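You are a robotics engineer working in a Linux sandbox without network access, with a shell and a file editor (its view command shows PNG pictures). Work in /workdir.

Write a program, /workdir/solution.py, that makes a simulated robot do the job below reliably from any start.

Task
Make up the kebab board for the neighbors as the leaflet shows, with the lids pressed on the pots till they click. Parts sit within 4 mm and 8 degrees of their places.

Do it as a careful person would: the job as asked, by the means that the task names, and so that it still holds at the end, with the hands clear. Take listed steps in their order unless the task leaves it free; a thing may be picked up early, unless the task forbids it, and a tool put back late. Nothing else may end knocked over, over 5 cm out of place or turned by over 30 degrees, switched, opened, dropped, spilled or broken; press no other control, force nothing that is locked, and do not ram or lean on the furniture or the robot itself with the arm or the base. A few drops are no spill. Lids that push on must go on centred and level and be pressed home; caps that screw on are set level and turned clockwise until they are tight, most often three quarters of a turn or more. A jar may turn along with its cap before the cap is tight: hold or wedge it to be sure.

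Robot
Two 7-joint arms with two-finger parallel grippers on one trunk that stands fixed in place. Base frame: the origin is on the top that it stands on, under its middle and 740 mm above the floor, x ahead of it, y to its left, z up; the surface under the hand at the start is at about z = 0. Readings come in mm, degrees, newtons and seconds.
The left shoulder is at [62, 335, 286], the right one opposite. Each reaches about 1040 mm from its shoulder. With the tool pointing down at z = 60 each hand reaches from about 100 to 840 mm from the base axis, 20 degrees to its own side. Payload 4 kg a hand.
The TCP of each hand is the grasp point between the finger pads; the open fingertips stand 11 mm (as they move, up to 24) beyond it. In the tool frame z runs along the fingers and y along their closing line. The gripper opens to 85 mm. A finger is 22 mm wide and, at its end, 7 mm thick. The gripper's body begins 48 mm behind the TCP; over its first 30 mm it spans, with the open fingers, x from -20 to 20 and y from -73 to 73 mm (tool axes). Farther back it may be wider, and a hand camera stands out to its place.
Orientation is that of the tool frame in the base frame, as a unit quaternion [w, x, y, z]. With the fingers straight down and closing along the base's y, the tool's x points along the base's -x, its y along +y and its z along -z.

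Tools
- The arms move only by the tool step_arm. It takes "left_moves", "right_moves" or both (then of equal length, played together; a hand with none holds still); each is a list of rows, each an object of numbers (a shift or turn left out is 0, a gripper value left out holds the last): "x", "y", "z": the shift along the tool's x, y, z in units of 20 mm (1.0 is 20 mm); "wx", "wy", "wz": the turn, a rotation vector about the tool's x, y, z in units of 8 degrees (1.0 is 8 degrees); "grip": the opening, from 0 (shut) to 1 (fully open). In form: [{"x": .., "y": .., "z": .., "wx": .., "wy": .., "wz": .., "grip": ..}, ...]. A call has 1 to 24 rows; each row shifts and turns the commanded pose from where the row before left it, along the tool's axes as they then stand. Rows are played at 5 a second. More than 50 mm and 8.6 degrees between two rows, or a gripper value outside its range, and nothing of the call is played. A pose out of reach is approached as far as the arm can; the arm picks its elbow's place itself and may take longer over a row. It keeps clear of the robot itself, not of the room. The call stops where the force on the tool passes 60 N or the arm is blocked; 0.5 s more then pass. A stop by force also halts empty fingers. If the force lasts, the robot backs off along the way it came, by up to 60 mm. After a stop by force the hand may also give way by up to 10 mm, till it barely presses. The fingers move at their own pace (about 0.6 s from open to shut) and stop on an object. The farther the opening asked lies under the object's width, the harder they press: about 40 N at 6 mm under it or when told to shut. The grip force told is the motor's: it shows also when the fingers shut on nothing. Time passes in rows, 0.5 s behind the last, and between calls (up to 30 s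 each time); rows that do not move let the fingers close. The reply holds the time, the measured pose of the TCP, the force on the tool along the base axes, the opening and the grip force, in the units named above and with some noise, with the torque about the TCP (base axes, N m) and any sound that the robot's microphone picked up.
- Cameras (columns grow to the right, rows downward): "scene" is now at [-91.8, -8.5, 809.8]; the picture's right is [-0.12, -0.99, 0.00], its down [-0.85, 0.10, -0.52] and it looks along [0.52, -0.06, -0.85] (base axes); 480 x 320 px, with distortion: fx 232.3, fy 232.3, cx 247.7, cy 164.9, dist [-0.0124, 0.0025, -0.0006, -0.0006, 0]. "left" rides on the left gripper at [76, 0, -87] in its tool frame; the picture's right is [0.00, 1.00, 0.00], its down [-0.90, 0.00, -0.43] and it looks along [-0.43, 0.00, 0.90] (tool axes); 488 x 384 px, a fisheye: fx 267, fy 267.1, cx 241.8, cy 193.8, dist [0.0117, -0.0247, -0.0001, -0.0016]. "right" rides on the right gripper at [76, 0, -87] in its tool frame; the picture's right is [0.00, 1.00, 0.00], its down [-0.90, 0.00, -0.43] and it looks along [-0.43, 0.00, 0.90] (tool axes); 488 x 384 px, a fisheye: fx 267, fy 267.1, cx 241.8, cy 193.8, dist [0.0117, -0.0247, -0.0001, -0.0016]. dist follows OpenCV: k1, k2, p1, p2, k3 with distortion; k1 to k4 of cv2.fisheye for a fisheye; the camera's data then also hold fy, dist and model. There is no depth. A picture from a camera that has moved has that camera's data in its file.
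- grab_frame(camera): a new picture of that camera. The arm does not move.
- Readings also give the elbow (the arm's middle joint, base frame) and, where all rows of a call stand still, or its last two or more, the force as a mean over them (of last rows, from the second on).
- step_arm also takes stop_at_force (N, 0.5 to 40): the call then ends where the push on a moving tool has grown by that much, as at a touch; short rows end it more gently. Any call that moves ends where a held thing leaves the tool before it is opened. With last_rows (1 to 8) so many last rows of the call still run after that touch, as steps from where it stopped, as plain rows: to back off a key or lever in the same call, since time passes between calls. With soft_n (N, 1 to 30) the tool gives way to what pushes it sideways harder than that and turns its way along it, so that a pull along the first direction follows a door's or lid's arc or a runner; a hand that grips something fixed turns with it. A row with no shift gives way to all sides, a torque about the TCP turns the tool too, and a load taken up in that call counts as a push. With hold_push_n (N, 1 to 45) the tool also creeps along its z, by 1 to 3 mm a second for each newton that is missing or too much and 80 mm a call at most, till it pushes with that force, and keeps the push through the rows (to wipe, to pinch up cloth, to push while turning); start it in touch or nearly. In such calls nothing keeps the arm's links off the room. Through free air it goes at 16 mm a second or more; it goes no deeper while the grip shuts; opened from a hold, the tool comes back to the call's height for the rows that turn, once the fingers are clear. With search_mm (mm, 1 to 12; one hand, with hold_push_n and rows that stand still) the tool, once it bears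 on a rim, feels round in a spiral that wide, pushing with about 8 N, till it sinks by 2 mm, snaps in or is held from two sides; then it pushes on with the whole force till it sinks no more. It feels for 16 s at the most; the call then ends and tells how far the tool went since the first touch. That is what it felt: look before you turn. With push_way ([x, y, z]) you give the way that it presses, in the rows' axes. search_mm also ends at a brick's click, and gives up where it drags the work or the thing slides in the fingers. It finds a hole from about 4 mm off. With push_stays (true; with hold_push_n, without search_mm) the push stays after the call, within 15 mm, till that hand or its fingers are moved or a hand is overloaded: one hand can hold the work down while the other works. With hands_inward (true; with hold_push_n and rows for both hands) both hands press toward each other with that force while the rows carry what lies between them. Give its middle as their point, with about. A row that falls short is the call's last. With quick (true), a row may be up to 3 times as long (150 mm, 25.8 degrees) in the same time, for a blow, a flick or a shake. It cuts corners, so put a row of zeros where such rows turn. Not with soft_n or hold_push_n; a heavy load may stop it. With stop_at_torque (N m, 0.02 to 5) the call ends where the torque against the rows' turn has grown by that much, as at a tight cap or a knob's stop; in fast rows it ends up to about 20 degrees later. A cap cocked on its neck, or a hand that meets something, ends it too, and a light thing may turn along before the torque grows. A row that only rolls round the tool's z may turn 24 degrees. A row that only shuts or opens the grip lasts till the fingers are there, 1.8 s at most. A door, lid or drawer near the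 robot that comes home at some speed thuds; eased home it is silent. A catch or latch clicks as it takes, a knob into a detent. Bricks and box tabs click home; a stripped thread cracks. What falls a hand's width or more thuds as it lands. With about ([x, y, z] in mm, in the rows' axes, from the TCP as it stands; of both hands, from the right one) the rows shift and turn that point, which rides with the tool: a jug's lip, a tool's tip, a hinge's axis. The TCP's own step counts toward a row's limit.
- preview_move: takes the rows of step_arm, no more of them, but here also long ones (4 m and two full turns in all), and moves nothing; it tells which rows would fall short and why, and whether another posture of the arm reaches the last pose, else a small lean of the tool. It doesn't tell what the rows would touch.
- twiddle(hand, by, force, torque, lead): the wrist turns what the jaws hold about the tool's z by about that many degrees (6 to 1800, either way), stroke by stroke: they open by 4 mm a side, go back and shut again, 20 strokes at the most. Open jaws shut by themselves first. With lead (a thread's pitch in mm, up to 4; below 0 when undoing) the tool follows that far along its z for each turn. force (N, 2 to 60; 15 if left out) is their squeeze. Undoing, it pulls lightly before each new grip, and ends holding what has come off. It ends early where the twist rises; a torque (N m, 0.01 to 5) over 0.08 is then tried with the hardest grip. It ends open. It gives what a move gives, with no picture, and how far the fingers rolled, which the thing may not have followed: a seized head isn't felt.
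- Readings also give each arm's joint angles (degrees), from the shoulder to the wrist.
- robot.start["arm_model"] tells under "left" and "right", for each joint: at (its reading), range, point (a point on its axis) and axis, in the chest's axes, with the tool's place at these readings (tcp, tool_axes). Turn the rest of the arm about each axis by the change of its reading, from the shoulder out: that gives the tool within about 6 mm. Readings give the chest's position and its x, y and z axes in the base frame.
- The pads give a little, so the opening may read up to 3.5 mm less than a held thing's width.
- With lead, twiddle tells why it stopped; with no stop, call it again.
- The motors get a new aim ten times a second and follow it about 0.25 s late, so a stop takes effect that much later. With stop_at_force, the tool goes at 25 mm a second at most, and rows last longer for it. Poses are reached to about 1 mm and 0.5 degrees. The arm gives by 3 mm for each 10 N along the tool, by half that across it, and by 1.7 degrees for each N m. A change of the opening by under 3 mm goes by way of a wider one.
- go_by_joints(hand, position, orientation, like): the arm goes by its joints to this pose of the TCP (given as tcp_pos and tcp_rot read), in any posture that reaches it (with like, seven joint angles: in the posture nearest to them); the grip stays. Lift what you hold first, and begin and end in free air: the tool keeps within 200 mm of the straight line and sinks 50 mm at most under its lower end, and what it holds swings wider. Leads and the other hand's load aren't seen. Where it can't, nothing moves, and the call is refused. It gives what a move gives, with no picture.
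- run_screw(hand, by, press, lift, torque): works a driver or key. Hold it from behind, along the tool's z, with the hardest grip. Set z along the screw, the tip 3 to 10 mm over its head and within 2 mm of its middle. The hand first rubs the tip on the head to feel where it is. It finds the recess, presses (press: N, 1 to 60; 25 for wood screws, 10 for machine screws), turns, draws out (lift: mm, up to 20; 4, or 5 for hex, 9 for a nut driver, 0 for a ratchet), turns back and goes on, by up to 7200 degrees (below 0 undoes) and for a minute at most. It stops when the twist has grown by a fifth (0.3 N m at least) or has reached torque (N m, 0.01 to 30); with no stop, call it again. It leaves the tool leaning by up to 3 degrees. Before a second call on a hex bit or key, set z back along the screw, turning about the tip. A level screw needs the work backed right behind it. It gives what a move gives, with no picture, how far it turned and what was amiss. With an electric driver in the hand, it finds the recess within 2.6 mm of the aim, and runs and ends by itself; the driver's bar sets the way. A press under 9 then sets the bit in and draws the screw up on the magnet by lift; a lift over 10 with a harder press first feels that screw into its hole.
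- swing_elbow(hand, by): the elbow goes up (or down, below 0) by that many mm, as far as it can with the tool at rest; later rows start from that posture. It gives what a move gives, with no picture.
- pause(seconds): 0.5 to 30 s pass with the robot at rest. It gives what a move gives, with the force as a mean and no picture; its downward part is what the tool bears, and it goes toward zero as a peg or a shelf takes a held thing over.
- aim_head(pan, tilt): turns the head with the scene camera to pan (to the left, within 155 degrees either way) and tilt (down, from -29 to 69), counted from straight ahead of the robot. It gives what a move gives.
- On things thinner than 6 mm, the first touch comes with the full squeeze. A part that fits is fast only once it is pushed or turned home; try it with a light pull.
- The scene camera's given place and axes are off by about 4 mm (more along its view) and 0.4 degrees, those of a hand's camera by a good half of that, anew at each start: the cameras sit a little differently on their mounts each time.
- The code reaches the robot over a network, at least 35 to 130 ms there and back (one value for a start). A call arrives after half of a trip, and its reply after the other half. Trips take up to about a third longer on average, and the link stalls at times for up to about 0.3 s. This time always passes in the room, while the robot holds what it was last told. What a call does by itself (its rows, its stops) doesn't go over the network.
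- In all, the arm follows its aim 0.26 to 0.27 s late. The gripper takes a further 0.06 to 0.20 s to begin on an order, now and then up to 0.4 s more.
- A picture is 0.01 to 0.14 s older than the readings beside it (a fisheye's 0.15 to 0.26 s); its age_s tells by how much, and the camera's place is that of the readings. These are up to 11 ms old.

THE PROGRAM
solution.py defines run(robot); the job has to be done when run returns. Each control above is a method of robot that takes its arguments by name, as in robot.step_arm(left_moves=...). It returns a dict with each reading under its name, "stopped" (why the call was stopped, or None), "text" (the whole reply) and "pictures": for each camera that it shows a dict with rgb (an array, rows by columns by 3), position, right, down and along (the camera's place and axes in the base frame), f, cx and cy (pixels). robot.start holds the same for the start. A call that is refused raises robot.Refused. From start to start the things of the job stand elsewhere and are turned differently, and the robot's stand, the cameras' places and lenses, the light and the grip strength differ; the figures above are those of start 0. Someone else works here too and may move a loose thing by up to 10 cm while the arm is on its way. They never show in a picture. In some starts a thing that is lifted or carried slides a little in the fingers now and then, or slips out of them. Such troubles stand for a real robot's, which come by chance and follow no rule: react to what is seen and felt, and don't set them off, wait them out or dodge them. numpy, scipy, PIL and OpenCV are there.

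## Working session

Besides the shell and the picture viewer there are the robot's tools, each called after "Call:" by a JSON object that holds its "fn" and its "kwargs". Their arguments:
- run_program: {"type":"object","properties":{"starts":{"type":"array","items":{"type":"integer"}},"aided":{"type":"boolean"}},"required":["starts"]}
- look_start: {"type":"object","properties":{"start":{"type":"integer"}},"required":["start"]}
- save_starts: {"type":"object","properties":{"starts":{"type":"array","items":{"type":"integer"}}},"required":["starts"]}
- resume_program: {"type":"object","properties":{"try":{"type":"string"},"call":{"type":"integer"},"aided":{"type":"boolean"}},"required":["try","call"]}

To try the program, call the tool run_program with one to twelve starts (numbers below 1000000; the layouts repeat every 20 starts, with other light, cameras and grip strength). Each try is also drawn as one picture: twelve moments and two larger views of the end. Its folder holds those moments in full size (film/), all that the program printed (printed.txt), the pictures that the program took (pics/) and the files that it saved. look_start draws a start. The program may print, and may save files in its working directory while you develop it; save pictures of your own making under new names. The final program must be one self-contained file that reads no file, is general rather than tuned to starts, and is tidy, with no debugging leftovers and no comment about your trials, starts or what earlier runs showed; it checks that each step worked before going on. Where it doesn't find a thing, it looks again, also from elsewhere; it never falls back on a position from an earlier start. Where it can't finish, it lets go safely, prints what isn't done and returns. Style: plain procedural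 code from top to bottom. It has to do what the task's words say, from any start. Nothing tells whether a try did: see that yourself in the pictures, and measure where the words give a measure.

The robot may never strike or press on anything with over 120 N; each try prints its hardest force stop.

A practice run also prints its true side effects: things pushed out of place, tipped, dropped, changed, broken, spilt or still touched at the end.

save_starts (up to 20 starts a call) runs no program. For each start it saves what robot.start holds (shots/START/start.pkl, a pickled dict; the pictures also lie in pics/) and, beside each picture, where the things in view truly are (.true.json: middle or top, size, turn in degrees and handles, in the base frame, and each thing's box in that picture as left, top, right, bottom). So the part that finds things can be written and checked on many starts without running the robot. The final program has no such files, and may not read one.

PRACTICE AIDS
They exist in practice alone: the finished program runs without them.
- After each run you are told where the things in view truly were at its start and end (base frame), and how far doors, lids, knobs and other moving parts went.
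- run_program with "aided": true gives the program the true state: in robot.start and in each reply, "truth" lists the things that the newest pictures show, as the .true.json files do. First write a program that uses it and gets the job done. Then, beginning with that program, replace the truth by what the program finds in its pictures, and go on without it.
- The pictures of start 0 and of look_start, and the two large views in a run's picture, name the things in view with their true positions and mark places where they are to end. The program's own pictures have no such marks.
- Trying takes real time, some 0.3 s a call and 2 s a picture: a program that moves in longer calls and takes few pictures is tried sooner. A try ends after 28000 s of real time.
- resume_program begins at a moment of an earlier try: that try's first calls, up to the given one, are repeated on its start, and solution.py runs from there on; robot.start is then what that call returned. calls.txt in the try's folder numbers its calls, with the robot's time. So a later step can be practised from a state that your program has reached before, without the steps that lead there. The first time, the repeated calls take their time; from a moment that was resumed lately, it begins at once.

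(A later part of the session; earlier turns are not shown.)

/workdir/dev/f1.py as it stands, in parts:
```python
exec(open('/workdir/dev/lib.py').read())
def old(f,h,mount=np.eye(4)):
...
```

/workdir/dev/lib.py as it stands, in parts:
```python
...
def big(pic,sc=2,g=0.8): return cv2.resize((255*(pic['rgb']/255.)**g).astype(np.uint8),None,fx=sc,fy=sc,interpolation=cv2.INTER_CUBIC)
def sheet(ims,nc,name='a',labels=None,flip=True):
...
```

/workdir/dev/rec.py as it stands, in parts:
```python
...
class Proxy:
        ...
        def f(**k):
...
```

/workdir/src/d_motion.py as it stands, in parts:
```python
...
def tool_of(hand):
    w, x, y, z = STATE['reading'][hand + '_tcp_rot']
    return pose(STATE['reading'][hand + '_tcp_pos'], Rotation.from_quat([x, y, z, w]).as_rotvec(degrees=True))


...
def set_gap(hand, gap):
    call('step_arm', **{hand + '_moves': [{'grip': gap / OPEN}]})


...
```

Call:
{"fn": "run_program", "kwargs": {"starts": [2,3,4,5,6,7,8,9,10], "aided": true}}

```text
start 2: the program ran to its end; ended at 93 s after 56 calls; force stops 0; side effects: none; picture: runs/008_start2/film.png
truly, at the start (base frame, mm): serving board middle [307.0, 180.0, 14.0], turned -90.0 degrees; skewer rest middle [441.0, 550.0, 31.0], turned -98.0 degrees; skewer rest middle [480.0, 544.0, 31.0], turned -98.0 degrees; lamb kebab middle [235.0, 599.0, 17.0], turned 0.0 degrees; lamb kebab middle [621.0, 511.0, 13.0], turned -88.0 degrees; lamb kebab middle [199.0, 519.0, 17.0], turned -172.0 degrees; lamb kebab middle [240.0, 440.0, 17.0], turned 4.0 degrees; rice pot middle [124.0, -25.0, 21.0], turned 43.0 degrees; toasted pita middle [486.0, -109.0, 47.0], turned -92.0 degrees; tzatziki pot middle [189.0, -132.0, 21.0], turned -98.0 degrees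; toasted pita middle [482.0, -209.0, 47.0], turned -92.0 degrees; harissa pot middle [366.0, -262.0, 21.0], turned 133.0 degrees; toasted pita middle [479.0, -309.0, 47.0], turned -92.0 degrees; pot lid middle [650.0, -107.0, 5.0], turned -6.0 degrees; pot lid middle [207.0, -237.0, 5.0], turned 143.0 degrees; pot lid middle [345.0, -121.0, 5.0], turned -75.0 degrees
truly, at the end (base frame, mm): serving board middle [307.0, 180.0, 14.0], turned -90.0 degrees; skewer rest middle [441.0, 550.0, 31.0], turned -98.0 degrees; skewer rest middle [480.0, 544.0, 31.0], turned -98.0 degrees; lamb kebab middle [235.0, 599.0, 17.0], turned 0.0 degrees; lamb kebab middle [621.0, 511.0, 13.0], turned -88.0 degrees; lamb kebab middle [199.0, 519.0, 17.0], turned -172.0 degrees; lamb kebab middle [240.0, 440.0, 17.0], turned 4.0 degrees; rice pot middle [124.0, -25.0, 21.0], turned 43.0 degrees; toasted pita middle [486.0, -109.0, 47.0], turned -92.0 degrees; tzatziki pot middle [189.0, -132.0, 21.0], turned -98.0 degrees; toasted pita middle [482.0, -209.0, 47.0], turned -92.0 degrees; harissa pot middle [366.0, -262.0, 21.0], turned 133.0 degrees; toasted pita middle [479.0, -309.0, 47.0], turned -92.0 degrees; pot lid middle [650.0, -107.0, 5.0], turned -6.0 degrees; pot lid middle [207.0, -237.0, 5.0], turned 143.0 degrees; pot lid middle [345.0, -121.0, 5.0], turned -75.0 degrees

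start 3: the program ran to its end; ended at 91 s after 54 calls; force stops 0; side effects: none; picture: runs/008_start3/film.png
truly, at the start (base frame, mm): serving board middle [293.0, 47.0, 14.0], turned -90.0 degrees; skewer rest middle [529.0, 377.0, 31.0], turned -53.0 degrees; skewer rest middle [561.0, 401.0, 31.0], turned -53.0 degrees; lamb kebab middle [277.0, 485.0, 17.0], turned -8.0 degrees; lamb kebab middle [271.0, 432.0, 17.0], turned -7.0 degrees; lamb kebab middle [265.0, 380.0, 17.0], turned -5.0 degrees; lamb kebab middle [260.0, 327.0, 17.0], turned -4.0 degrees; rice pot middle [306.0, -342.0, 21.0], turned -178.0 degrees; toasted pita middle [393.0, -227.0, 47.0], turned -87.0 degrees; tzatziki pot middle [207.0, -308.0, 21.0], turned -117.0 degrees; toasted pita middle [399.0, -327.0, 47.0], turned -87.0 degrees; harissa pot middle [99.0, -436.0, 21.0], turned 164.0 degrees; toasted pita middle [405.0, -427.0, 47.0], turned -87.0 degrees; pot lid middle [580.0, -287.0, 5.0], turned -90.0 degrees; pot lid middle [223.0, -409.0, 5.0], turned -116.0 degrees; pot lid middle [307.0, -208.0, 5.0], turned 166.0 degrees
truly, at the end (base frame, mm): serving board middle [293.0, 47.0, 14.0], turned -90.0 degrees; skewer rest middle [529.0, 377.0, 31.0], turned -53.0 degrees; skewer rest middle [561.0, 401.0, 31.0], turned -53.0 degrees; lamb kebab middle [277.0, 485.0, 17.0], turned -8.0 degrees; lamb kebab middle [271.0, 432.0, 17.0], turned -7.0 degrees; lamb kebab middle [265.0, 380.0, 17.0], turned -5.0 degrees; lamb kebab middle [260.0, 327.0, 17.0], turned -4.0 degrees; rice pot middle [306.0, -342.0, 21.0], turned -178.0 degrees; toasted pita middle [393.0, -227.0, 47.0], turned -87.0 degrees; tzatziki pot middle [207.0, -308.0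, 21.0], turned -117.0 degrees; toasted pita middle [399.0, -327.0, 47.0], turned -87.0 degrees; harissa pot middle [99.0, -436.0, 21.0], turned 164.0 degrees; toasted pita middle [405.0, -427.0, 47.0], turned -87.0 degrees; pot lid middle [580.0, -287.0, 5.0], turned -90.0 degrees; pot lid middle [223.0, -409.0, 5.0], turned -116.0 degrees; pot lid middle [307.0, -208.0, 5.0], turned 166.0 degrees

start 4: the program ran to its end; ended at 99 s after 57 calls; force stops 0; side effects: none; picture: runs/008_start4/film.png
truly, at the start (base frame, mm): serving board middle [313.0, -212.0, 14.0], turned -88.0 degrees; skewer rest middle [511.0, 119.0, 31.0], turned -92.0 degrees; skewer rest middle [551.0, 117.0, 31.0], turned -92.0 degrees; lamb kebab middle [303.0, 211.0, 17.0], turned -4.0 degrees; lamb kebab middle [301.0, 158.0, 17.0], turned -3.0 degrees; lamb kebab middle [365.0, 275.0, 13.0], turned 179.0 degrees; lamb kebab middle [297.0, 52.0, 17.0], turned 0.0 degrees; rice pot middle [147.0, -663.0, 21.0], turned 74.0 degrees; toasted pita middle [433.0, -534.0, 47.0], turned -86.0 degrees; tzatziki pot middle [334.0, -607.0, 21.0], turned -59.0 degrees; toasted pita middle [440.0, -633.0, 47.0], turned -86.0 degrees; harissa pot middle [194.0, -498.0, 21.0], turned 177.0 degrees; toasted pita middle [447.0, -733.0, 47.0], turned -86.0 degrees; pot lid middle [534.0, -620.0, 5.0], turned -131.0 degrees; pot lid middle [226.0, -668.0, 5.0], turned 1.0 degrees; pot lid middle [296.0, -467.0, 5.0], turned -93.0 degrees
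truly, at the end (base frame, mm): serving board middle [313.0, -212.0, 14.0], turned -88.0 degrees; skewer rest middle [511.0, 119.0, 31.0], turned -92.0 degrees; skewer rest middle [551.0, 117.0, 31.0], turned -92.0 degrees; lamb kebab middle [303.0, 211.0, 17.0], turned -4.0 degrees; lamb kebab middle [301.0, 158.0, 17.0], turned -3.0 degrees; lamb kebab middle [365.0, 275.0, 13.0], turned 179.0 degrees; lamb kebab middle [297.0, 52.0, 17.0], turned 0.0 degrees; rice pot middle [147.0, -663.0, 21.0], turned 74.0 degrees; toasted pita middle [433.0, -534.0, 47.0], turned -86.0 degrees; tzatziki pot middle [334.0, -607.0, 21.0], turned -59.0 degrees; toasted pita middle [440.0, -633.0, 47.0], turned -86.0 degrees; harissa pot middle [194.0, -498.0, 21.0], turned 177.0 degrees; toasted pita middle [447.0, -733.0, 47.0], turned -86.0 degrees; pot lid middle [534.0, -620.0, 5.0], turned -131.0 degrees; pot lid middle [226.0, -668.0, 5.0], turned 1.0 degrees; pot lid middle [296.0, -467.0, 5.0], turned -93.0 degrees

start 5: the program ran to its end; ended at 95 s after 54 calls; force stops 0; side effects: none; picture: runs/008_start5/film.png
truly, at the start (base frame, mm): serving board middle [290.0, 29.0, 14.0], turned -87.0 degrees; skewer rest middle [466.0, 372.0, 31.0], turned -92.0 degrees; skewer rest middle [506.0, 371.0, 31.0], turned -92.0 degrees; lamb kebab middle [285.0, 461.0, 17.0], turned -2.0 degrees; lamb kebab middle [371.0, 537.0, 13.0], turned 10.0 degrees; lamb kebab middle [285.0, 356.0, 17.0], turned 1.0 degrees; lamb kebab middle [285.0, 303.0, 17.0], turned 2.0 degrees; rice pot middle [156.0, -436.0, 21.0], turned 35.0 degrees; toasted pita middle [420.0, -240.0, 47.0], turned -90.0 degrees; tzatziki pot middle [325.0, -341.0, 21.0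], turned -106.0 degrees; toasted pita middle [420.0, -340.0, 47.0], turned -90.0 degrees; harissa pot middle [305.0, -246.0, 21.0], turned -135.0 degrees; toasted pita middle [420.0, -440.0, 47.0], turned -90.0 degrees; pot lid middle [159.0, -271.0, 5.0], turned -111.0 degrees; pot lid middle [528.0, -362.0, 5.0], turned -38.0 degrees; pot lid middle [523.0, -261.0, 5.0], turned 17.0 degrees
truly, at the end (base frame, mm): serving board middle [290.0, 29.0, 14.0], turned -87.0 degrees; skewer rest middle [466.0, 372.0, 31.0], turned -92.0 degrees; skewer rest middle [506.0, 371.0, 31.0], turned -92.0 degrees; lamb kebab middle [285.0, 461.0, 17.0], turned -2.0 degrees; lamb kebab middle [371.0, 537.0, 13.0], turned 10.0 degrees; lamb kebab middle [285.0, 356.0, 17.0], turned 1.0 degrees; lamb kebab middle [285.0, 303.0, 17.0], turned 2.0 degrees; rice pot middle [156.0, -436.0, 21.0], turned 35.0 degrees; toasted pita middle [420.0, -240.0, 47.0], turned -90.0 degrees; tzatziki pot middle [325.0, -341.0, 21.0], turned -106.0 degrees; toasted pita middle [420.0, -340.0, 47.0], turned -90.0 degrees; harissa pot middle [305.0, -246.0, 21.0], turned -135.0 degrees; toasted pita middle [420.0, -440.0, 47.0], turned -90.0 degrees; pot lid middle [159.0, -271.0, 5.0], turned -111.0 degrees; pot lid middle [528.0, -362.0, 5.0], turned -38.0 degrees; pot lid middle [523.0, -261.0, 5.0], turned 17.0 degrees

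start 6: the program ran to its end; ended at 98 s after 56 calls; force stops 0; side effects: none; picture: runs/008_start6/film.png
truly, at the start (base frame, mm): serving board middle [336.0, -18.0, 14.0], turned 94.0 degrees; skewer rest middle [493.0, 353.0, 31.0], turned -89.0 degrees; skewer rest middle [533.0, 353.0, 31.0], turned -89.0 degrees; lamb kebab middle [305.0, 485.0, 13.0], turned -179.0 degrees; lamb kebab middle [335.0, 359.0, 17.0], turned -1.0 degrees; lamb kebab middle [335.0, 306.0, 17.0], turned 1.0 degrees; lamb kebab middle [300.0, 254.0, 17.0], turned -179.0 degrees; rice pot middle [402.0, -297.0, 21.0], turned 83.0 degrees; toasted pita middle [479.0, -299.0, 47.0], turned -88.0 degrees; tzatziki pot middle [374.0, -405.0, 21.0], turned -154.0 degrees; toasted pita middle [483.0, -399.0, 47.0], turned -88.0 degrees; harissa pot middle [101.0, -227.0, 21.0], turned 135.0 degrees; toasted pita middle [487.0, -499.0, 47.0], turned -88.0 degrees; pot lid middle [238.0, -434.0, 5.0], turned 89.0 degrees; pot lid middle [589.0, -308.0, 5.0], turned -123.0 degrees; pot lid middle [348.0, -521.0, 5.0], turned 14.0 degrees
truly, at the end (base frame, mm): serving board middle [336.0, -18.0, 14.0], turned 94.0 degrees; skewer rest middle [493.0, 353.0, 31.0], turned -89.0 degrees; skewer rest middle [533.0, 353.0, 31.0], turned -89.0 degrees; lamb kebab middle [305.0, 485.0, 13.0], turned -179.0 degrees; lamb kebab middle [335.0, 359.0, 17.0], turned -1.0 degrees; lamb kebab middle [335.0, 306.0, 17.0], turned 1.0 degrees; lamb kebab middle [300.0, 254.0, 17.0], turned -179.0 degrees; rice pot middle [402.0, -297.0, 21.0], turned 83.0 degrees; toasted pita middle [479.0, -299.0, 47.0], turned -88.0 degrees; tzatziki pot middle [374.0, -405.0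, 21.0], turned -154.0 degrees; toasted pita middle [483.0, -399.0, 47.0], turned -88.0 degrees; harissa pot middle [101.0, -227.0, 21.0], turned 135.0 degrees; toasted pita middle [487.0, -499.0, 47.0], turned -88.0 degrees; pot lid middle [238.0, -434.0, 5.0], turned 89.0 degrees; pot lid middle [589.0, -308.0, 5.0], turned -123.0 degrees; pot lid middle [348.0, -521.0, 5.0], turned 14.0 degrees

start 7: the program ran to its end; ended at 105 s after 57 calls; force stops 0; side effects: none; picture: runs/008_start7/film.png
truly, at the start (base frame, mm): serving board middle [292.0, -122.0, 14.0], turned -85.0 degrees; skewer rest middle [534.0, 259.0, 31.0], turned -95.0 degrees; skewer rest middle [574.0, 255.0, 31.0], turned -95.0 degrees; lamb kebab middle [302.0, 386.0, 13.0], turned 5.0 degrees; lamb kebab middle [360.0, 273.0, 17.0], turned -10.0 degrees; lamb kebab middle [338.0, 198.0, 17.0], turned 1.0 degrees; lamb kebab middle [338.0, 145.0, 17.0], turned 2.0 degrees; rice pot middle [78.0, -493.0, 21.0], turned 164.0 degrees; toasted pita middle [494.0, -405.0, 47.0], turned -95.0 degrees; tzatziki pot middle [375.0, -396.0, 21.0], turned 49.0 degrees; toasted pita middle [486.0, -504.0, 47.0], turned -95.0 degrees; harissa pot middle [213.0, -406.0, 21.0], turned -74.0 degrees; toasted pita middle [478.0, -604.0, 47.0], turned -95.0 degrees; pot lid middle [314.0, -571.0, 5.0], turned 87.0 degrees; pot lid middle [189.0, -630.0, 5.0], turned -166.0 degrees; pot lid middle [683.0, -493.0, 5.0], turned -71.0 degrees
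truly, at the end (base frame, mm): serving board middle [292.0, -122.0, 14.0], turned -85.0 degrees; skewer rest middle [534.0, 259.0, 31.0], turned -95.0 degrees; skewer rest middle [574.0, 255.0, 31.0], turned -95.0 degrees; lamb kebab middle [302.0, 386.0, 13.0], turned 5.0 degrees; lamb kebab middle [360.0, 273.0, 17.0], turned -10.0 degrees; lamb kebab middle [338.0, 198.0, 17.0], turned 1.0 degrees; lamb kebab middle [338.0, 145.0, 17.0], turned 2.0 degrees; rice pot middle [78.0, -493.0, 21.0], turned 164.0 degrees; toasted pita middle [494.0, -405.0, 47.0], turned -95.0 degrees; tzatziki pot middle [375.0, -396.0, 21.0], turned 49.0 degrees; toasted pita middle [486.0, -504.0, 47.0], turned -95.0 degrees; harissa pot middle [213.0, -406.0, 21.0], turned -74.0 degrees; toasted pita middle [478.0, -604.0, 47.0], turned -95.0 degrees; pot lid middle [314.0, -571.0, 5.0], turned 87.0 degrees; pot lid middle [189.0, -630.0, 5.0], turned -166.0 degrees; pot lid middle [683.0, -493.0, 5.0], turned -71.0 degrees

start 8: the program ran to its end; ended at 95 s after 55 calls; force stops 0; side effects: none; picture: runs/008_start8/film.png
truly, at the start (base frame, mm): serving board middle [316.0, 97.0, 14.0], turned -90.0 degrees; skewer rest middle [531.0, 426.0, 31.0], turned -87.0 degrees; skewer rest middle [570.0, 428.0, 31.0], turned -87.0 degrees; lamb kebab middle [284.0, 556.0, 17.0], turned -5.0 degrees; lamb kebab middle [281.0, 504.0, 17.0], turned -4.0 degrees; lamb kebab middle [279.0, 451.0, 17.0], turned -2.0 degrees; lamb kebab middle [276.0, 398.0, 17.0], turned -1.0 degrees; rice pot middle [202.0, -184.0, 21.0], turned 45.0 degrees; toasted pita middle [458.0, -211.0, 47.0], turned -86.0 degrees; tzatziki pot middle [369.0, -379.0, 21.0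], turned -63.0 degrees; toasted pita middle [464.0, -310.0, 47.0], turned -86.0 degrees; harissa pot middle [292.0, -183.0, 21.0], turned 42.0 degrees; toasted pita middle [471.0, -410.0, 47.0], turned -86.0 degrees; pot lid middle [187.0, -362.0, 5.0], turned 134.0 degrees; pot lid middle [349.0, -276.0, 5.0], turned 11.0 degrees; pot lid middle [598.0, -279.0, 5.0], turned -9.0 degrees
truly, at the end (base frame, mm): serving board middle [316.0, 97.0, 14.0], turned -90.0 degrees; skewer rest middle [531.0, 426.0, 31.0], turned -87.0 degrees; skewer rest middle [570.0, 428.0, 31.0], turned -87.0 degrees; lamb kebab middle [284.0, 556.0, 17.0], turned -5.0 degrees; lamb kebab middle [281.0, 504.0, 17.0], turned -4.0 degrees; lamb kebab middle [279.0, 451.0, 17.0], turned -2.0 degrees; lamb kebab middle [276.0, 398.0, 17.0], turned -1.0 degrees; rice pot middle [202.0, -184.0, 21.0], turned 45.0 degrees; toasted pita middle [458.0, -211.0, 47.0], turned -86.0 degrees; tzatziki pot middle [369.0, -379.0, 21.0], turned -63.0 degrees; toasted pita middle [464.0, -310.0, 47.0], turned -86.0 degrees; harissa pot middle [292.0, -183.0, 21.0], turned 42.0 degrees; toasted pita middle [471.0, -410.0, 47.0], turned -86.0 degrees; pot lid middle [187.0, -362.0, 5.0], turned 134.0 degrees; pot lid middle [349.0, -276.0, 5.0], turned 11.0 degrees; pot lid middle [598.0, -279.0, 5.0], turned -9.0 degrees

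start 9: the program ran to its end; ended at 88 s after 54 calls; force stops 0; side effects: none; picture: runs/008_start9/film.png
truly, at the start (base frame, mm): serving board middle [345.0, -10.0, 14.0], turned -87.0 degrees; skewer rest middle [569.0, 343.0, 31.0], turned -97.0 degrees; skewer rest middle [609.0, 338.0, 31.0], turned -97.0 degrees; lamb kebab middle [335.0, 411.0, 17.0], turned -2.0 degrees; lamb kebab middle [335.0, 358.0, 17.0], turned -1.0 degrees; lamb kebab middle [273.0, 291.0, 17.0], turned 178.0 degrees; lamb kebab middle [387.0, 486.0, 13.0], turned 168.0 degrees; rice pot middle [302.0, -489.0, 21.0], turned -88.0 degrees; toasted pita middle [496.0, -324.0, 47.0], turned -88.0 degrees; tzatziki pot middle [388.0, -411.0, 21.0], turned 47.0 degrees; toasted pita middle [500.0, -424.0, 47.0], turned -88.0 degrees; harissa pot middle [357.0, -307.0, 21.0], turned 127.0 degrees; toasted pita middle [503.0, -524.0, 47.0], turned -88.0 degrees; pot lid middle [140.0, -234.0, 5.0], turned 108.0 degrees; pot lid middle [225.0, -404.0, 5.0], turned 169.0 degrees; pot lid middle [627.0, -400.0, 5.0], turned 131.0 degrees
truly, at the end (base frame, mm): serving board middle [345.0, -10.0, 14.0], turned -87.0 degrees; skewer rest middle [569.0, 343.0, 31.0], turned -97.0 degrees; skewer rest middle [609.0, 338.0, 31.0], turned -97.0 degrees; lamb kebab middle [335.0, 411.0, 17.0], turned -2.0 degrees; lamb kebab middle [335.0, 358.0, 17.0], turned -1.0 degrees; lamb kebab middle [273.0, 291.0, 17.0], turned 178.0 degrees; lamb kebab middle [387.0, 486.0, 13.0], turned 168.0 degrees; rice pot middle [302.0, -489.0, 21.0], turned -88.0 degrees; toasted pita middle [496.0, -324.0, 47.0], turned -88.0 degrees; tzatziki pot middle [388.0, -411.0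, 21.0], turned 47.0 degrees; toasted pita middle [500.0, -424.0, 47.0], turned -88.0 degrees; harissa pot middle [357.0, -307.0, 21.0], turned 127.0 degrees; toasted pita middle [503.0, -524.0, 47.0], turned -88.0 degrees; pot lid middle [140.0, -234.0, 5.0], turned 108.0 degrees; pot lid middle [225.0, -404.0, 5.0], turned 169.0 degrees; pot lid middle [627.0, -400.0, 5.0], turned 131.0 degrees

start 10: the program ran to its end; ended at 95 s after 56 calls; force stops 0; side effects: none; picture: runs/008_start10/film.png
truly, at the start (base frame, mm): serving board middle [330.0, 84.0, 14.0], turned -89.0 degrees; skewer rest middle [517.0, 443.0, 31.0], turned -98.0 degrees; skewer rest middle [556.0, 437.0, 31.0], turned -98.0 degrees; lamb kebab middle [280.0, 534.0, 17.0], turned -6.0 degrees; lamb kebab middle [322.0, 467.0, 17.0], turned -11.0 degrees; lamb kebab middle [313.0, 415.0, 17.0], turned -10.0 degrees; lamb kebab middle [303.0, 363.0, 17.0], turned -8.0 degrees; rice pot middle [565.0, -285.0, 21.0], turned -79.0 degrees; toasted pita middle [452.0, -200.0, 47.0], turned -86.0 degrees; tzatziki pot middle [203.0, -358.0, 21.0], turned -176.0 degrees; toasted pita middle [459.0, -300.0, 47.0], turned -86.0 degrees; harissa pot middle [133.0, -217.0, 21.0], turned -144.0 degrees; toasted pita middle [467.0, -400.0, 47.0], turned -86.0 degrees; pot lid middle [310.0, -409.0, 5.0], turned -55.0 degrees; pot lid middle [244.0, -220.0, 5.0], turned 7.0 degrees; pot lid middle [343.0, -216.0, 5.0], turned 5.0 degrees
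truly, at the end (base frame, mm): serving board middle [330.0, 84.0, 14.0], turned -89.0 degrees; skewer rest middle [517.0, 443.0, 31.0], turned -98.0 degrees; skewer rest middle [556.0, 437.0, 31.0], turned -98.0 degrees; lamb kebab middle [280.0, 534.0, 17.0], turned -6.0 degrees; lamb kebab middle [322.0, 467.0, 17.0], turned -11.0 degrees; lamb kebab middle [313.0, 415.0, 17.0], turned -10.0 degrees; lamb kebab middle [303.0, 363.0, 17.0], turned -8.0 degrees; rice pot middle [565.0, -285.0, 21.0], turned -79.0 degrees; toasted pita middle [452.0, -200.0, 47.0], turned -86.0 degrees; tzatziki pot middle [203.0, -358.0, 21.0], turned -176.0 degrees; toasted pita middle [459.0, -300.0, 47.0], turned -86.0 degrees; harissa pot middle [133.0, -217.0, 21.0], turned -144.0 degrees; toasted pita middle [467.0, -400.0, 47.0], turned -86.0 degrees; pot lid middle [310.0, -409.0, 5.0], turned -55.0 degrees; pot lid middle [244.0, -220.0, 5.0], turned 7.0 degrees; pot lid middle [343.0, -216.0, 5.0], turned 5.0 degrees
```

Call:
{"fn": "run_program", "kwargs": {"starts": [11,12,13,14,15,16,17,18,19], "aided": true}}

```text
start 11: the program ran to its end; ended at 101 s after 57 calls; force stops 0; side effects: none; picture: runs/009_start11/film.png
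truly, at the start (base frame, mm): serving board middle [283.0, -207.0, 14.0], turned 99.0 degrees; skewer rest middle [505.0, 180.0, 31.0], turned -90.0 degrees; skewer rest middle [545.0, 180.0, 31.0], turned -90.0 degrees; lamb kebab middle [429.0, 334.0, 13.0], turned 2.0 degrees; lamb kebab middle [286.0, 206.0, 17.0], turned -180.0 degrees; lamb kebab middle [317.0, 124.0, 17.0], turned 2.0 degrees; lamb kebab middle [318.0, 71.0, 17.0], turned 3.0 degrees; rice pot middle [377.0, -574.0, 21.0], turned -45.0 degrees; toasted pita middle [470.0, -440.0, 47.0], turned -90.0 degrees; tzatziki pot middle [169.0, -545.0, 21.0], turned -131.0 degrees; toasted pita middle [470.0, -540.0, 47.0], turned -90.0 degrees; harissa pot middle [260.0, -521.0, 21.0], turned 63.0 degrees; toasted pita middle [470.0, -640.0, 47.0], turned -90.0 degrees; pot lid middle [592.0, -499.0, 5.0], turned -178.0 degrees; pot lid middle [559.0, -639.0, 5.0], turned 174.0 degrees; pot lid middle [353.0, -679.0, 5.0], turned -20.0 degrees
truly, at the end (base frame, mm): serving board middle [283.0, -207.0, 14.0], turned 99.0 degrees; skewer rest middle [505.0, 180.0, 31.0], turned -90.0 degrees; skewer rest middle [545.0, 180.0, 31.0], turned -90.0 degrees; lamb kebab middle [429.0, 334.0, 13.0], turned 2.0 degrees; lamb kebab middle [286.0, 206.0, 17.0], turned -180.0 degrees; lamb kebab middle [317.0, 124.0, 17.0], turned 2.0 degrees; lamb kebab middle [318.0, 71.0, 17.0], turned 3.0 degrees; rice pot middle [377.0, -574.0, 21.0], turned -45.0 degrees; toasted pita middle [470.0, -440.0, 47.0], turned -90.0 degrees; tzatziki pot middle [169.0, -545.0, 21.0], turned -131.0 degrees; toasted pita middle [470.0, -540.0, 47.0], turned -90.0 degrees; harissa pot middle [260.0, -521.0, 21.0],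 turned 63.0 degrees; toasted pita middle [470.0, -640.0, 47.0], turned -90.0 degrees; pot lid middle [592.0, -499.0, 5.0], turned -178.0 degrees; pot lid middle [559.0, -639.0, 5.0], turned 174.0 degrees; pot lid middle [353.0, -679.0, 5.0], turned -20.0 degrees

start 12: the program ran to its end; ended at 99 s after 56 calls; force stops 0; side effects: none; picture: runs/009_start12/film.png
truly, at the start (base frame, mm): serving board middle [348.0, 79.0, 14.0], turned -93.0 degrees; skewer rest middle [511.0, 486.0, 31.0], turned -110.0 degrees; skewer rest middle [549.0, 473.0, 31.0], turned -110.0 degrees; lamb kebab middle [318.0, 571.0, 17.0], turned 170.0 degrees; lamb kebab middle [302.0, 505.0, 17.0], turned 1.0 degrees; lamb kebab middle [303.0, 452.0, 17.0], turned 2.0 degrees; lamb kebab middle [305.0, 399.0, 17.0], turned 4.0 degrees; rice pot middle [351.0, -288.0, 21.0], turned -70.0 degrees; toasted pita middle [536.0, -209.0, 47.0], turned -105.0 degrees; tzatziki pot middle [321.0, -399.0, 21.0], turned 39.0 degrees; toasted pita middle [510.0, -305.0, 47.0], turned -105.0 degrees; harissa pot middle [146.0, -231.0, 21.0], turned -129.0 degrees; toasted pita middle [483.0, -401.0, 47.0], turned -105.0 degrees; pot lid middle [170.0, -134.0, 5.0], turned 15.0 degrees; pot lid middle [216.0, -361.0, 5.0], turned -77.0 degrees; pot lid middle [252.0, -234.0, 5.0], turned 98.0 degrees
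truly, at the end (base frame, mm): serving board middle [348.0, 79.0, 14.0], turned -93.0 degrees; skewer rest middle [511.0, 486.0, 31.0], turned -110.0 degrees; skewer rest middle [549.0, 473.0, 31.0], turned -110.0 degrees; lamb kebab middle [318.0, 571.0, 17.0], turned 170.0 degrees; lamb kebab middle [302.0, 505.0, 17.0], turned 1.0 degrees; lamb kebab middle [303.0, 452.0, 17.0], turned 2.0 degrees; lamb kebab middle [305.0, 399.0, 17.0], turned 4.0 degrees; rice pot middle [351.0, -288.0, 21.0], turned -70.0 degrees; toasted pita middle [536.0, -209.0, 47.0], turned -105.0 degrees; tzatziki pot middle [321.0, -399.0, 21.0], turned 39.0 degrees; toasted pita middle [510.0, -305.0, 47.0], turned -105.0 degrees; harissa pot middle [146.0, -231.0, 21.0], turned -129.0 degrees; toasted pita middle [483.0, -401.0, 47.0], turned -105.0 degrees; pot lid middle [170.0, -134.0, 5.0], turned 15.0 degrees; pot lid middle [216.0, -361.0, 5.0], turned -77.0 degrees; pot lid middle [252.0, -234.0, 5.0], turned 98.0 degrees

start 13: the program ran to its end; ended at 89 s after 54 calls; force stops 0; side effects: none; picture: runs/009_start13/film.png
truly, at the start (base frame, mm): serving board middle [299.0, -33.0, 14.0], turned -91.0 degrees; skewer rest middle [568.0, 323.0, 31.0], turned -71.0 degrees; skewer rest middle [606.0, 337.0, 31.0], turned -71.0 degrees; lamb kebab middle [331.0, 474.0, 13.0], turned 169.0 degrees; lamb kebab middle [273.0, 366.0, 17.0], turned -13.0 degrees; lamb kebab middle [261.0, 314.0, 17.0], turned -12.0 degrees; lamb kebab middle [250.0, 263.0, 17.0], turned -11.0 degrees; rice pot middle [270.0, -534.0, 21.0], turned 146.0 degrees; toasted pita middle [472.0, -309.0, 47.0], turned -88.0 degrees; tzatziki pot middle [239.0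, -396.0, 21.0], turned -68.0 degrees; toasted pita middle [476.0, -409.0, 47.0], turned -88.0 degrees; harissa pot middle [575.0, -319.0, 21.0], turned 117.0 degrees; toasted pita middle [480.0, -509.0, 47.0], turned -88.0 degrees; pot lid middle [344.0, -325.0, 5.0], turned -125.0 degrees; pot lid middle [365.0, -440.0, 5.0], turned -81.0 degrees; pot lid middle [223.0, -307.0, 5.0], turned 4.0 degrees
truly, at the end (base frame, mm): serving board middle [299.0, -33.0, 14.0], turned -91.0 degrees; skewer rest middle [568.0, 323.0, 31.0], turned -71.0 degrees; skewer rest middle [606.0, 337.0, 31.0], turned -71.0 degrees; lamb kebab middle [331.0, 474.0, 13.0], turned 169.0 degrees; lamb kebab middle [273.0, 366.0, 17.0], turned -13.0 degrees; lamb kebab middle [261.0, 314.0, 17.0], turned -12.0 degrees; lamb kebab middle [250.0, 263.0, 17.0], turned -11.0 degrees; rice pot middle [270.0, -534.0, 21.0], turned 146.0 degrees; toasted pita middle [472.0, -309.0, 47.0], turned -88.0 degrees; tzatziki pot middle [239.0, -396.0, 21.0], turned -68.0 degrees; toasted pita middle [476.0, -409.0, 47.0], turned -88.0 degrees; harissa pot middle [575.0, -319.0, 21.0], turned 117.0 degrees; toasted pita middle [480.0, -509.0, 47.0], turned -88.0 degrees; pot lid middle [344.0, -325.0, 5.0], turned -125.0 degrees; pot lid middle [365.0, -440.0, 5.0], turned -81.0 degrees; pot lid middle [223.0, -307.0, 5.0], turned 4.0 degrees

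start 14: the program ran to its end; ended at 97 s after 54 calls; force stops 0; side effects: none; picture: runs/009_start14/film.png
truly, at the start (base frame, mm): serving board middle [274.0, 35.0, 14.0], turned -87.0 degrees; skewer rest middle [471.0, 420.0, 31.0], turned -99.0 degrees; skewer rest middle [511.0, 414.0, 31.0], turned -99.0 degrees; lamb kebab middle [213.0, 501.0, 17.0], turned 9.0 degrees; lamb kebab middle [247.0, 431.0, 17.0], turned 3.0 degrees; lamb kebab middle [251.0, 378.0, 17.0], turned 5.0 degrees; lamb kebab middle [255.0, 326.0, 17.0], turned 6.0 degrees; rice pot middle [321.0, -488.0, 21.0], turned 24.0 degrees; toasted pita middle [429.0, -260.0, 47.0], turned -85.0 degrees; tzatziki pot middle [625.0, -380.0, 21.0], turned 101.0 degrees; toasted pita middle [438.0, -359.0, 47.0], turned -85.0 degrees; harissa pot middle [322.0, -225.0, 21.0], turned 65.0 degrees; toasted pita middle [446.0, -459.0, 47.0], turned -85.0 degrees; pot lid middle [196.0, -374.0, 5.0], turned 180.0 degrees; pot lid middle [293.0, -319.0, 5.0], turned -115.0 degrees; pot lid middle [65.0, -162.0, 5.0], turned 89.0 degrees
truly, at the end (base frame, mm): serving board middle [274.0, 35.0, 14.0], turned -87.0 degrees; skewer rest middle [471.0, 420.0, 31.0], turned -99.0 degrees; skewer rest middle [511.0, 414.0, 31.0], turned -99.0 degrees; lamb kebab middle [213.0, 501.0, 17.0], turned 9.0 degrees; lamb kebab middle [247.0, 431.0, 17.0], turned 3.0 degrees; lamb kebab middle [251.0, 378.0, 17.0], turned 5.0 degrees; lamb kebab middle [255.0, 326.0, 17.0], turned 6.0 degrees; rice pot middle [321.0, -488.0, 21.0], turned 24.0 degrees; toasted pita middle [429.0, -260.0, 47.0], turned -85.0 degrees; tzatziki pot middle [625.0, -380.0, 21.0], turned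 101.0 degrees; toasted pita middle [438.0, -359.0, 47.0], turned -85.0 degrees; harissa pot middle [322.0, -225.0, 21.0], turned 65.0 degrees; toasted pita middle [446.0, -459.0, 47.0], turned -85.0 degrees; pot lid middle [196.0, -374.0, 5.0], turned 180.0 degrees; pot lid middle [293.0, -319.0, 5.0], turned -115.0 degrees; pot lid middle [65.0, -162.0, 5.0], turned 89.0 degrees

start 15: the program ran to its end; ended at 100 s after 57 calls; force stops 0; side effects: none; picture: runs/009_start15/film.png
truly, at the start (base frame, mm): serving board middle [299.0, -231.0, 14.0], turned -91.0 degrees; skewer rest middle [526.0, 134.0, 31.0], turned -97.0 degrees; skewer rest middle [566.0, 129.0, 31.0], turned -97.0 degrees; lamb kebab middle [307.0, 295.0, 13.0], turned -176.0 degrees; lamb kebab middle [227.0, 144.0, 17.0], turned -2.0 degrees; lamb kebab middle [225.0, 91.0, 17.0], turned -1.0 degrees; lamb kebab middle [223.0, 38.0, 17.0], turned 1.0 degrees; rice pot middle [130.0, -666.0, 21.0], turned -157.0 degrees; toasted pita middle [466.0, -529.0, 47.0], turned -87.0 degrees; tzatziki pot middle [366.0, -719.0, 21.0], turned -83.0 degrees; toasted pita middle [470.0, -629.0, 47.0], turned -87.0 degrees; harissa pot middle [347.0, -597.0, 21.0], turned -76.0 degrees; toasted pita middle [475.0, -729.0, 47.0], turned -87.0 degrees; pot lid middle [127.0, -459.0, 5.0], turned 77.0 degrees; pot lid middle [589.0, -682.0, 5.0], turned 50.0 degrees; pot lid middle [377.0, -499.0, 5.0], turned 72.0 degrees
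truly, at the end (base frame, mm): serving board middle [299.0, -231.0, 14.0], turned -91.0 degrees; skewer rest middle [526.0, 134.0, 31.0], turned -97.0 degrees; skewer rest middle [566.0, 129.0, 31.0], turned -97.0 degrees; lamb kebab middle [307.0, 295.0, 13.0], turned -176.0 degrees; lamb kebab middle [227.0, 144.0, 17.0], turned -2.0 degrees; lamb kebab middle [225.0, 91.0, 17.0], turned -1.0 degrees; lamb kebab middle [223.0, 38.0, 17.0], turned 1.0 degrees; rice pot middle [130.0, -666.0, 21.0], turned -157.0 degrees; toasted pita middle [466.0, -529.0, 47.0], turned -87.0 degrees; tzatziki pot middle [366.0, -719.0, 21.0], turned -83.0 degrees; toasted pita middle [470.0, -629.0, 47.0], turned -87.0 degrees; harissa pot middle [347.0, -597.0, 21.0], turned -76.0 degrees; toasted pita middle [475.0, -729.0, 47.0], turned -87.0 degrees; pot lid middle [127.0, -459.0, 5.0], turned 77.0 degrees; pot lid middle [589.0, -682.0, 5.0], turned 50.0 degrees; pot lid middle [377.0, -499.0, 5.0], turned 72.0 degrees

start 16: the program ran to its end; ended at 98 s after 57 calls; force stops 0; side effects: none; picture: runs/009_start16/film.png
truly, at the start (base frame, mm): serving board middle [328.0, -115.0, 14.0], turned -84.0 degrees; skewer rest middle [450.0, 263.0, 31.0], turned -105.0 degrees; skewer rest middle [488.0, 253.0, 31.0], turned -105.0 degrees; lamb kebab middle [251.0, 348.0, 17.0], turned 3.0 degrees; lamb kebab middle [256.0, 295.0, 17.0], turned 5.0 degrees; lamb kebab middle [261.0, 242.0, 17.0], turned 6.0 degrees; lamb kebab middle [265.0, 190.0, 17.0], turned 7.0 degrees; rice pot middle [556.0, -430.0, 21.0], turned 4.0 degrees; toasted pita middle [481.0, -414.0, 47.0], turned -92.0 degrees; tzatziki pot middle [246.0, -563.0,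 21.0], turned 117.0 degrees; toasted pita middle [478.0, -514.0, 47.0], turned -92.0 degrees; harissa pot middle [168.0, -386.0, 21.0], turned -86.0 degrees; toasted pita middle [474.0, -614.0, 47.0], turned -92.0 degrees; pot lid middle [366.0, -494.0, 5.0], turned -83.0 degrees; pot lid middle [140.0, -486.0, 5.0], turned 122.0 degrees; pot lid middle [318.0, -389.0, 5.0], turned -170.0 degrees
truly, at the end (base frame, mm): serving board middle [328.0, -115.0, 14.0], turned -84.0 degrees; skewer rest middle [450.0, 263.0, 31.0], turned -105.0 degrees; skewer rest middle [488.0, 253.0, 31.0], turned -105.0 degrees; lamb kebab middle [251.0, 348.0, 17.0], turned 3.0 degrees; lamb kebab middle [256.0, 295.0, 17.0], turned 5.0 degrees; lamb kebab middle [261.0, 242.0, 17.0], turned 6.0 degrees; lamb kebab middle [265.0, 190.0, 17.0], turned 7.0 degrees; rice pot middle [556.0, -430.0, 21.0], turned 4.0 degrees; toasted pita middle [481.0, -414.0, 47.0], turned -92.0 degrees; tzatziki pot middle [246.0, -563.0, 21.0], turned 117.0 degrees; toasted pita middle [478.0, -514.0, 47.0], turned -92.0 degrees; harissa pot middle [168.0, -386.0, 21.0], turned -86.0 degrees; toasted pita middle [474.0, -614.0, 47.0], turned -92.0 degrees; pot lid middle [366.0, -494.0, 5.0], turned -83.0 degrees; pot lid middle [140.0, -486.0, 5.0], turned 122.0 degrees; pot lid middle [318.0, -389.0, 5.0], turned -170.0 degrees

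start 17: the program ran to its end; ended at 101 s after 56 calls; force stops 0; side effects: none; picture: runs/009_start17/film.png
truly, at the start (base frame, mm): serving board middle [340.0, -20.0, 14.0], turned -90.0 degrees; skewer rest middle [504.0, 381.0, 31.0], turned -86.0 degrees; skewer rest middle [544.0, 384.0, 31.0], turned -86.0 degrees; lamb kebab middle [311.0, 483.0, 14.0], turned -15.0 degrees; lamb kebab middle [316.0, 367.0, 17.0], turned -12.0 degrees; lamb kebab middle [306.0, 315.0, 17.0], turned -11.0 degrees; lamb kebab middle [295.0, 263.0, 17.0], turned -9.0 degrees; rice pot middle [150.0, -442.0, 21.0], turned -13.0 degrees; toasted pita middle [541.0, -315.0, 47.0], turned -102.0 degrees; tzatziki pot middle [188.0, -536.0, 21.0], turned -156.0 degrees; toasted pita middle [520.0, -412.0, 47.0], turned -102.0 degrees; harissa pot middle [172.0, -203.0, 21.0], turned -26.0 degrees; toasted pita middle [500.0, -510.0, 47.0], turned -102.0 degrees; pot lid middle [388.0, -472.0, 5.0], turned -74.0 degrees; pot lid middle [328.0, -380.0, 5.0], turned 92.0 degrees; pot lid middle [335.0, -285.0, 5.0], turned -109.0 degrees
truly, at the end (base frame, mm): serving board middle [340.0, -20.0, 14.0], turned -90.0 degrees; skewer rest middle [504.0, 381.0, 31.0], turned -86.0 degrees; skewer rest middle [544.0, 384.0, 31.0], turned -86.0 degrees; lamb kebab middle [311.0, 483.0, 14.0], turned -15.0 degrees; lamb kebab middle [316.0, 367.0, 17.0], turned -12.0 degrees; lamb kebab middle [306.0, 315.0, 17.0], turned -11.0 degrees; lamb kebab middle [295.0, 263.0, 17.0], turned -9.0 degrees; rice pot middle [150.0, -442.0, 21.0], turned -13.0 degrees; toasted pita middle [541.0, -315.0, 47.0], turned -102.0 degrees; tzatziki pot middle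 [188.0, -536.0, 21.0], turned -156.0 degrees; toasted pita middle [520.0, -412.0, 47.0], turned -102.0 degrees; harissa pot middle [172.0, -203.0, 21.0], turned -26.0 degrees; toasted pita middle [500.0, -510.0, 47.0], turned -102.0 degrees; pot lid middle [388.0, -472.0, 5.0], turned -74.0 degrees; pot lid middle [328.0, -380.0, 5.0], turned 92.0 degrees; pot lid middle [335.0, -285.0, 5.0], turned -109.0 degrees

start 18: the program ran to its end; ended at 101 s after 56 calls; force stops 0; side effects: none; picture: runs/009_start18/film.png
truly, at the start (base frame, mm): serving board middle [249.0, -73.0, 14.0], turned -85.0 degrees; skewer rest middle [447.0, 270.0, 31.0], turned -88.0 degrees; skewer rest middle [487.0, 271.0, 31.0], turned -88.0 degrees; lamb kebab middle [303.0, 425.0, 14.0], turned -162.0 degrees; lamb kebab middle [274.0, 304.0, 17.0], turned 1.0 degrees; lamb kebab middle [275.0, 251.0, 17.0], turned 2.0 degrees; lamb kebab middle [276.0, 198.0, 17.0], turned 3.0 degrees; rice pot middle [205.0, -461.0, 21.0], turned 131.0 degrees; toasted pita middle [388.0, -396.0, 47.0], turned -89.0 degrees; tzatziki pot middle [313.0, -339.0, 21.0], turned 167.0 degrees; toasted pita middle [389.0, -496.0, 47.0], turned -89.0 degrees; harissa pot middle [494.0, -384.0, 21.0], turned 106.0 degrees; toasted pita middle [391.0, -596.0, 47.0], turned -89.0 degrees; pot lid middle [114.0, -556.0, 5.0], turned 172.0 degrees; pot lid middle [535.0, -478.0, 5.0], turned -85.0 degrees; pot lid middle [188.0, -363.0, 5.0], turned -101.0 degrees
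truly, at the end (base frame, mm): serving board middle [249.0, -73.0, 14.0], turned -85.0 degrees; skewer rest middle [447.0, 270.0, 31.0], turned -88.0 degrees; skewer rest middle [487.0, 271.0, 31.0], turned -88.0 degrees; lamb kebab middle [303.0, 425.0, 14.0], turned -162.0 degrees; lamb kebab middle [274.0, 304.0, 17.0], turned 1.0 degrees; lamb kebab middle [275.0, 251.0, 17.0], turned 2.0 degrees; lamb kebab middle [276.0, 198.0, 17.0], turned 3.0 degrees; rice pot middle [205.0, -461.0, 21.0], turned 131.0 degrees; toasted pita middle [388.0, -396.0, 47.0], turned -89.0 degrees; tzatziki pot middle [313.0, -339.0, 21.0], turned 167.0 degrees; toasted pita middle [389.0, -496.0, 47.0], turned -89.0 degrees; harissa pot middle [494.0, -384.0, 21.0], turned 106.0 degrees; toasted pita middle [391.0, -596.0, 47.0], turned -89.0 degrees; pot lid middle [114.0, -556.0, 5.0], turned 172.0 degrees; pot lid middle [535.0, -478.0, 5.0], turned -85.0 degrees; pot lid middle [188.0, -363.0, 5.0], turned -101.0 degrees

start 19: the program ran to its end; ended at 92 s after 55 calls; force stops 0; side effects: none; picture: runs/009_start19/film.png
truly, at the start (base frame, mm): serving board middle [313.0, 80.0, 14.0], turned -83.0 degrees; skewer rest middle [572.0, 433.0, 31.0], turned -71.0 degrees; skewer rest middle [610.0, 446.0, 31.0], turned -71.0 degrees; lamb kebab middle [335.0, 512.0, 17.0], turned -2.0 degrees; lamb kebab middle [335.0, 459.0, 17.0], turned -1.0 degrees; lamb kebab middle [347.0, 578.0, 13.0], turned -175.0 degrees; lamb kebab middle [335.0, 353.0, 17.0], turned 2.0 degrees; rice pot middle [285.0, -202.0, 21.0], turned -87.0 degrees; toasted pita middle [473.0, -192.0, 47.0], turned -92.0 degrees; tzatziki pot middle [188.0, -453.0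, 21.0], turned -162.0 degrees; toasted pita middle [469.0, -292.0, 47.0], turned -92.0 degrees; harissa pot middle [163.0, -225.0, 21.0], turned 18.0 degrees; toasted pita middle [465.0, -392.0, 47.0], turned -92.0 degrees; pot lid middle [577.0, -287.0, 5.0], turned 33.0 degrees; pot lid middle [386.0, -324.0, 5.0], turned 86.0 degrees; pot lid middle [76.0, -214.0, 5.0], turned 169.0 degrees
truly, at the end (base frame, mm): serving board middle [313.0, 80.0, 14.0], turned -83.0 degrees; skewer rest middle [572.0, 433.0, 31.0], turned -71.0 degrees; skewer rest middle [610.0, 446.0, 31.0], turned -71.0 degrees; lamb kebab middle [335.0, 512.0, 17.0], turned -2.0 degrees; lamb kebab middle [335.0, 459.0, 17.0], turned -1.0 degrees; lamb kebab middle [347.0, 578.0, 13.0], turned -175.0 degrees; lamb kebab middle [335.0, 353.0, 17.0], turned 2.0 degrees; rice pot middle [285.0, -202.0, 21.0], turned -87.0 degrees; toasted pita middle [473.0, -192.0, 47.0], turned -92.0 degrees; tzatziki pot middle [188.0, -453.0, 21.0], turned -162.0 degrees; toasted pita middle [469.0, -292.0, 47.0], turned -92.0 degrees; harissa pot middle [163.0, -225.0, 21.0], turned 18.0 degrees; toasted pita middle [465.0, -392.0, 47.0], turned -92.0 degrees; pot lid middle [577.0, -287.0, 5.0], turned 33.0 degrees; pot lid middle [386.0, -324.0, 5.0], turned 86.0 degrees; pot lid middle [76.0, -214.0, 5.0], turned 169.0 degrees
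```

```bash
cd /workdir; for d in runs/00[89]*; do echo $d; cut -c1-230 $d/log.txt | grep -v ' left \[\| right \[\|end; cpu'; grep 'FLY' $d/log.txt | cut -c1-200; done; grep -h 'end; cpu' runs/00[89]*/log.txt | tr '\n' ' '
```

```text
runs/008_start10
runs/008_start2
runs/008_start3
runs/008_start4
runs/008_start5
runs/008_start6
runs/008_start7
runs/008_start8
runs/008_start9
runs/009_start11
runs/009_start12
runs/009_start13
runs/009_start14
runs/009_start15
runs/009_start16
runs/009_start17
runs/009_start18
runs/009_start19
[53 t91 p16] FLY FAILED right [ 280. -660.  336.  120.    0.   -0.] off [ 7.3  2.   3.   0.3  0.1 -0.3] [ -9.  21.  69.  89. -20.  84.  19.]
[56 t95 p17] end; cpu 5 wall 141 [56 t92 p17] end; cpu 3 wall 132 [54 t91 p17] end; cpu 4 wall 132 [57 t99 p17] end; cpu 4 wall 140 [54 t95 p17] end; cpu 4 wall 135 [56 t98 p17] end; cpu 3 wall 144 [57 t105 p17] end; cpu 5 wall 144 [55 t95 p17] end; cpu 4 wall 141 [54 t88 p17] end; cpu 3 wall 128 [57 t101 p17] end; cpu 4 wall 127 [56 t99 p17] end; cpu 4 wall 134 [54 t89 p17] end; cpu 4 wall 122 [54 t97 p17] end; cpu 4 wall 123 [57 t100 p17] end; cpu 4 wall 129 [57 t98 p17] end; cpu 4 wall 127 [56 t101 p17] end; cpu 3 wall 135 [56 t101 p17] end; cpu 4 wall 132 [55 t92 p17] end; cpu 4 wall 133 
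```

```bash
cd /workdir; cat >> dev/lib.py <<'E'
def load(f):
    p=pickle.load(open(f,'rb')); p['rgb']=cv2.imdecode(p['png'],1); p['smooth']=p['rgb'].astype(np.float32); p['file']=f; return p
def short(f): return f.split('runs/')[-1].replace('_start','s').replace('.pkl','')
E
python3 - <<'E'
exec(open('/workdir/dev/lib.py').read())
D=[]
for d in sorted(glob.glob('runs/00[789]*')):
    L=pickle.load(open(d+'/calls.pkl','rb'))
    for a,b in zip(L,L[1:]):
        if a['name']=='step_arm' and b['name']=='pause':
            h=a['keys'][0].split('_')[0]
            D.append(norm(np.subtract(a['r'][h+'_tcp_pos'],b['r'][h+'_tcp_pos'])))
print(np.percentile(D,[10,50,90,99,100]))
ims=[];lab=[]
for s in (1,2,6,7,12,16):
    d=glob.glob(f'runs/00[789]_start{s}')[0]; p=load(d+'/p000.pkl'); ims.append(big(p,1.3,1)); lab.append(str(s))
sheet(ims,3,labels=lab)
E
```

```text
[0.1  0.34 0.71 1.06 1.26]
```

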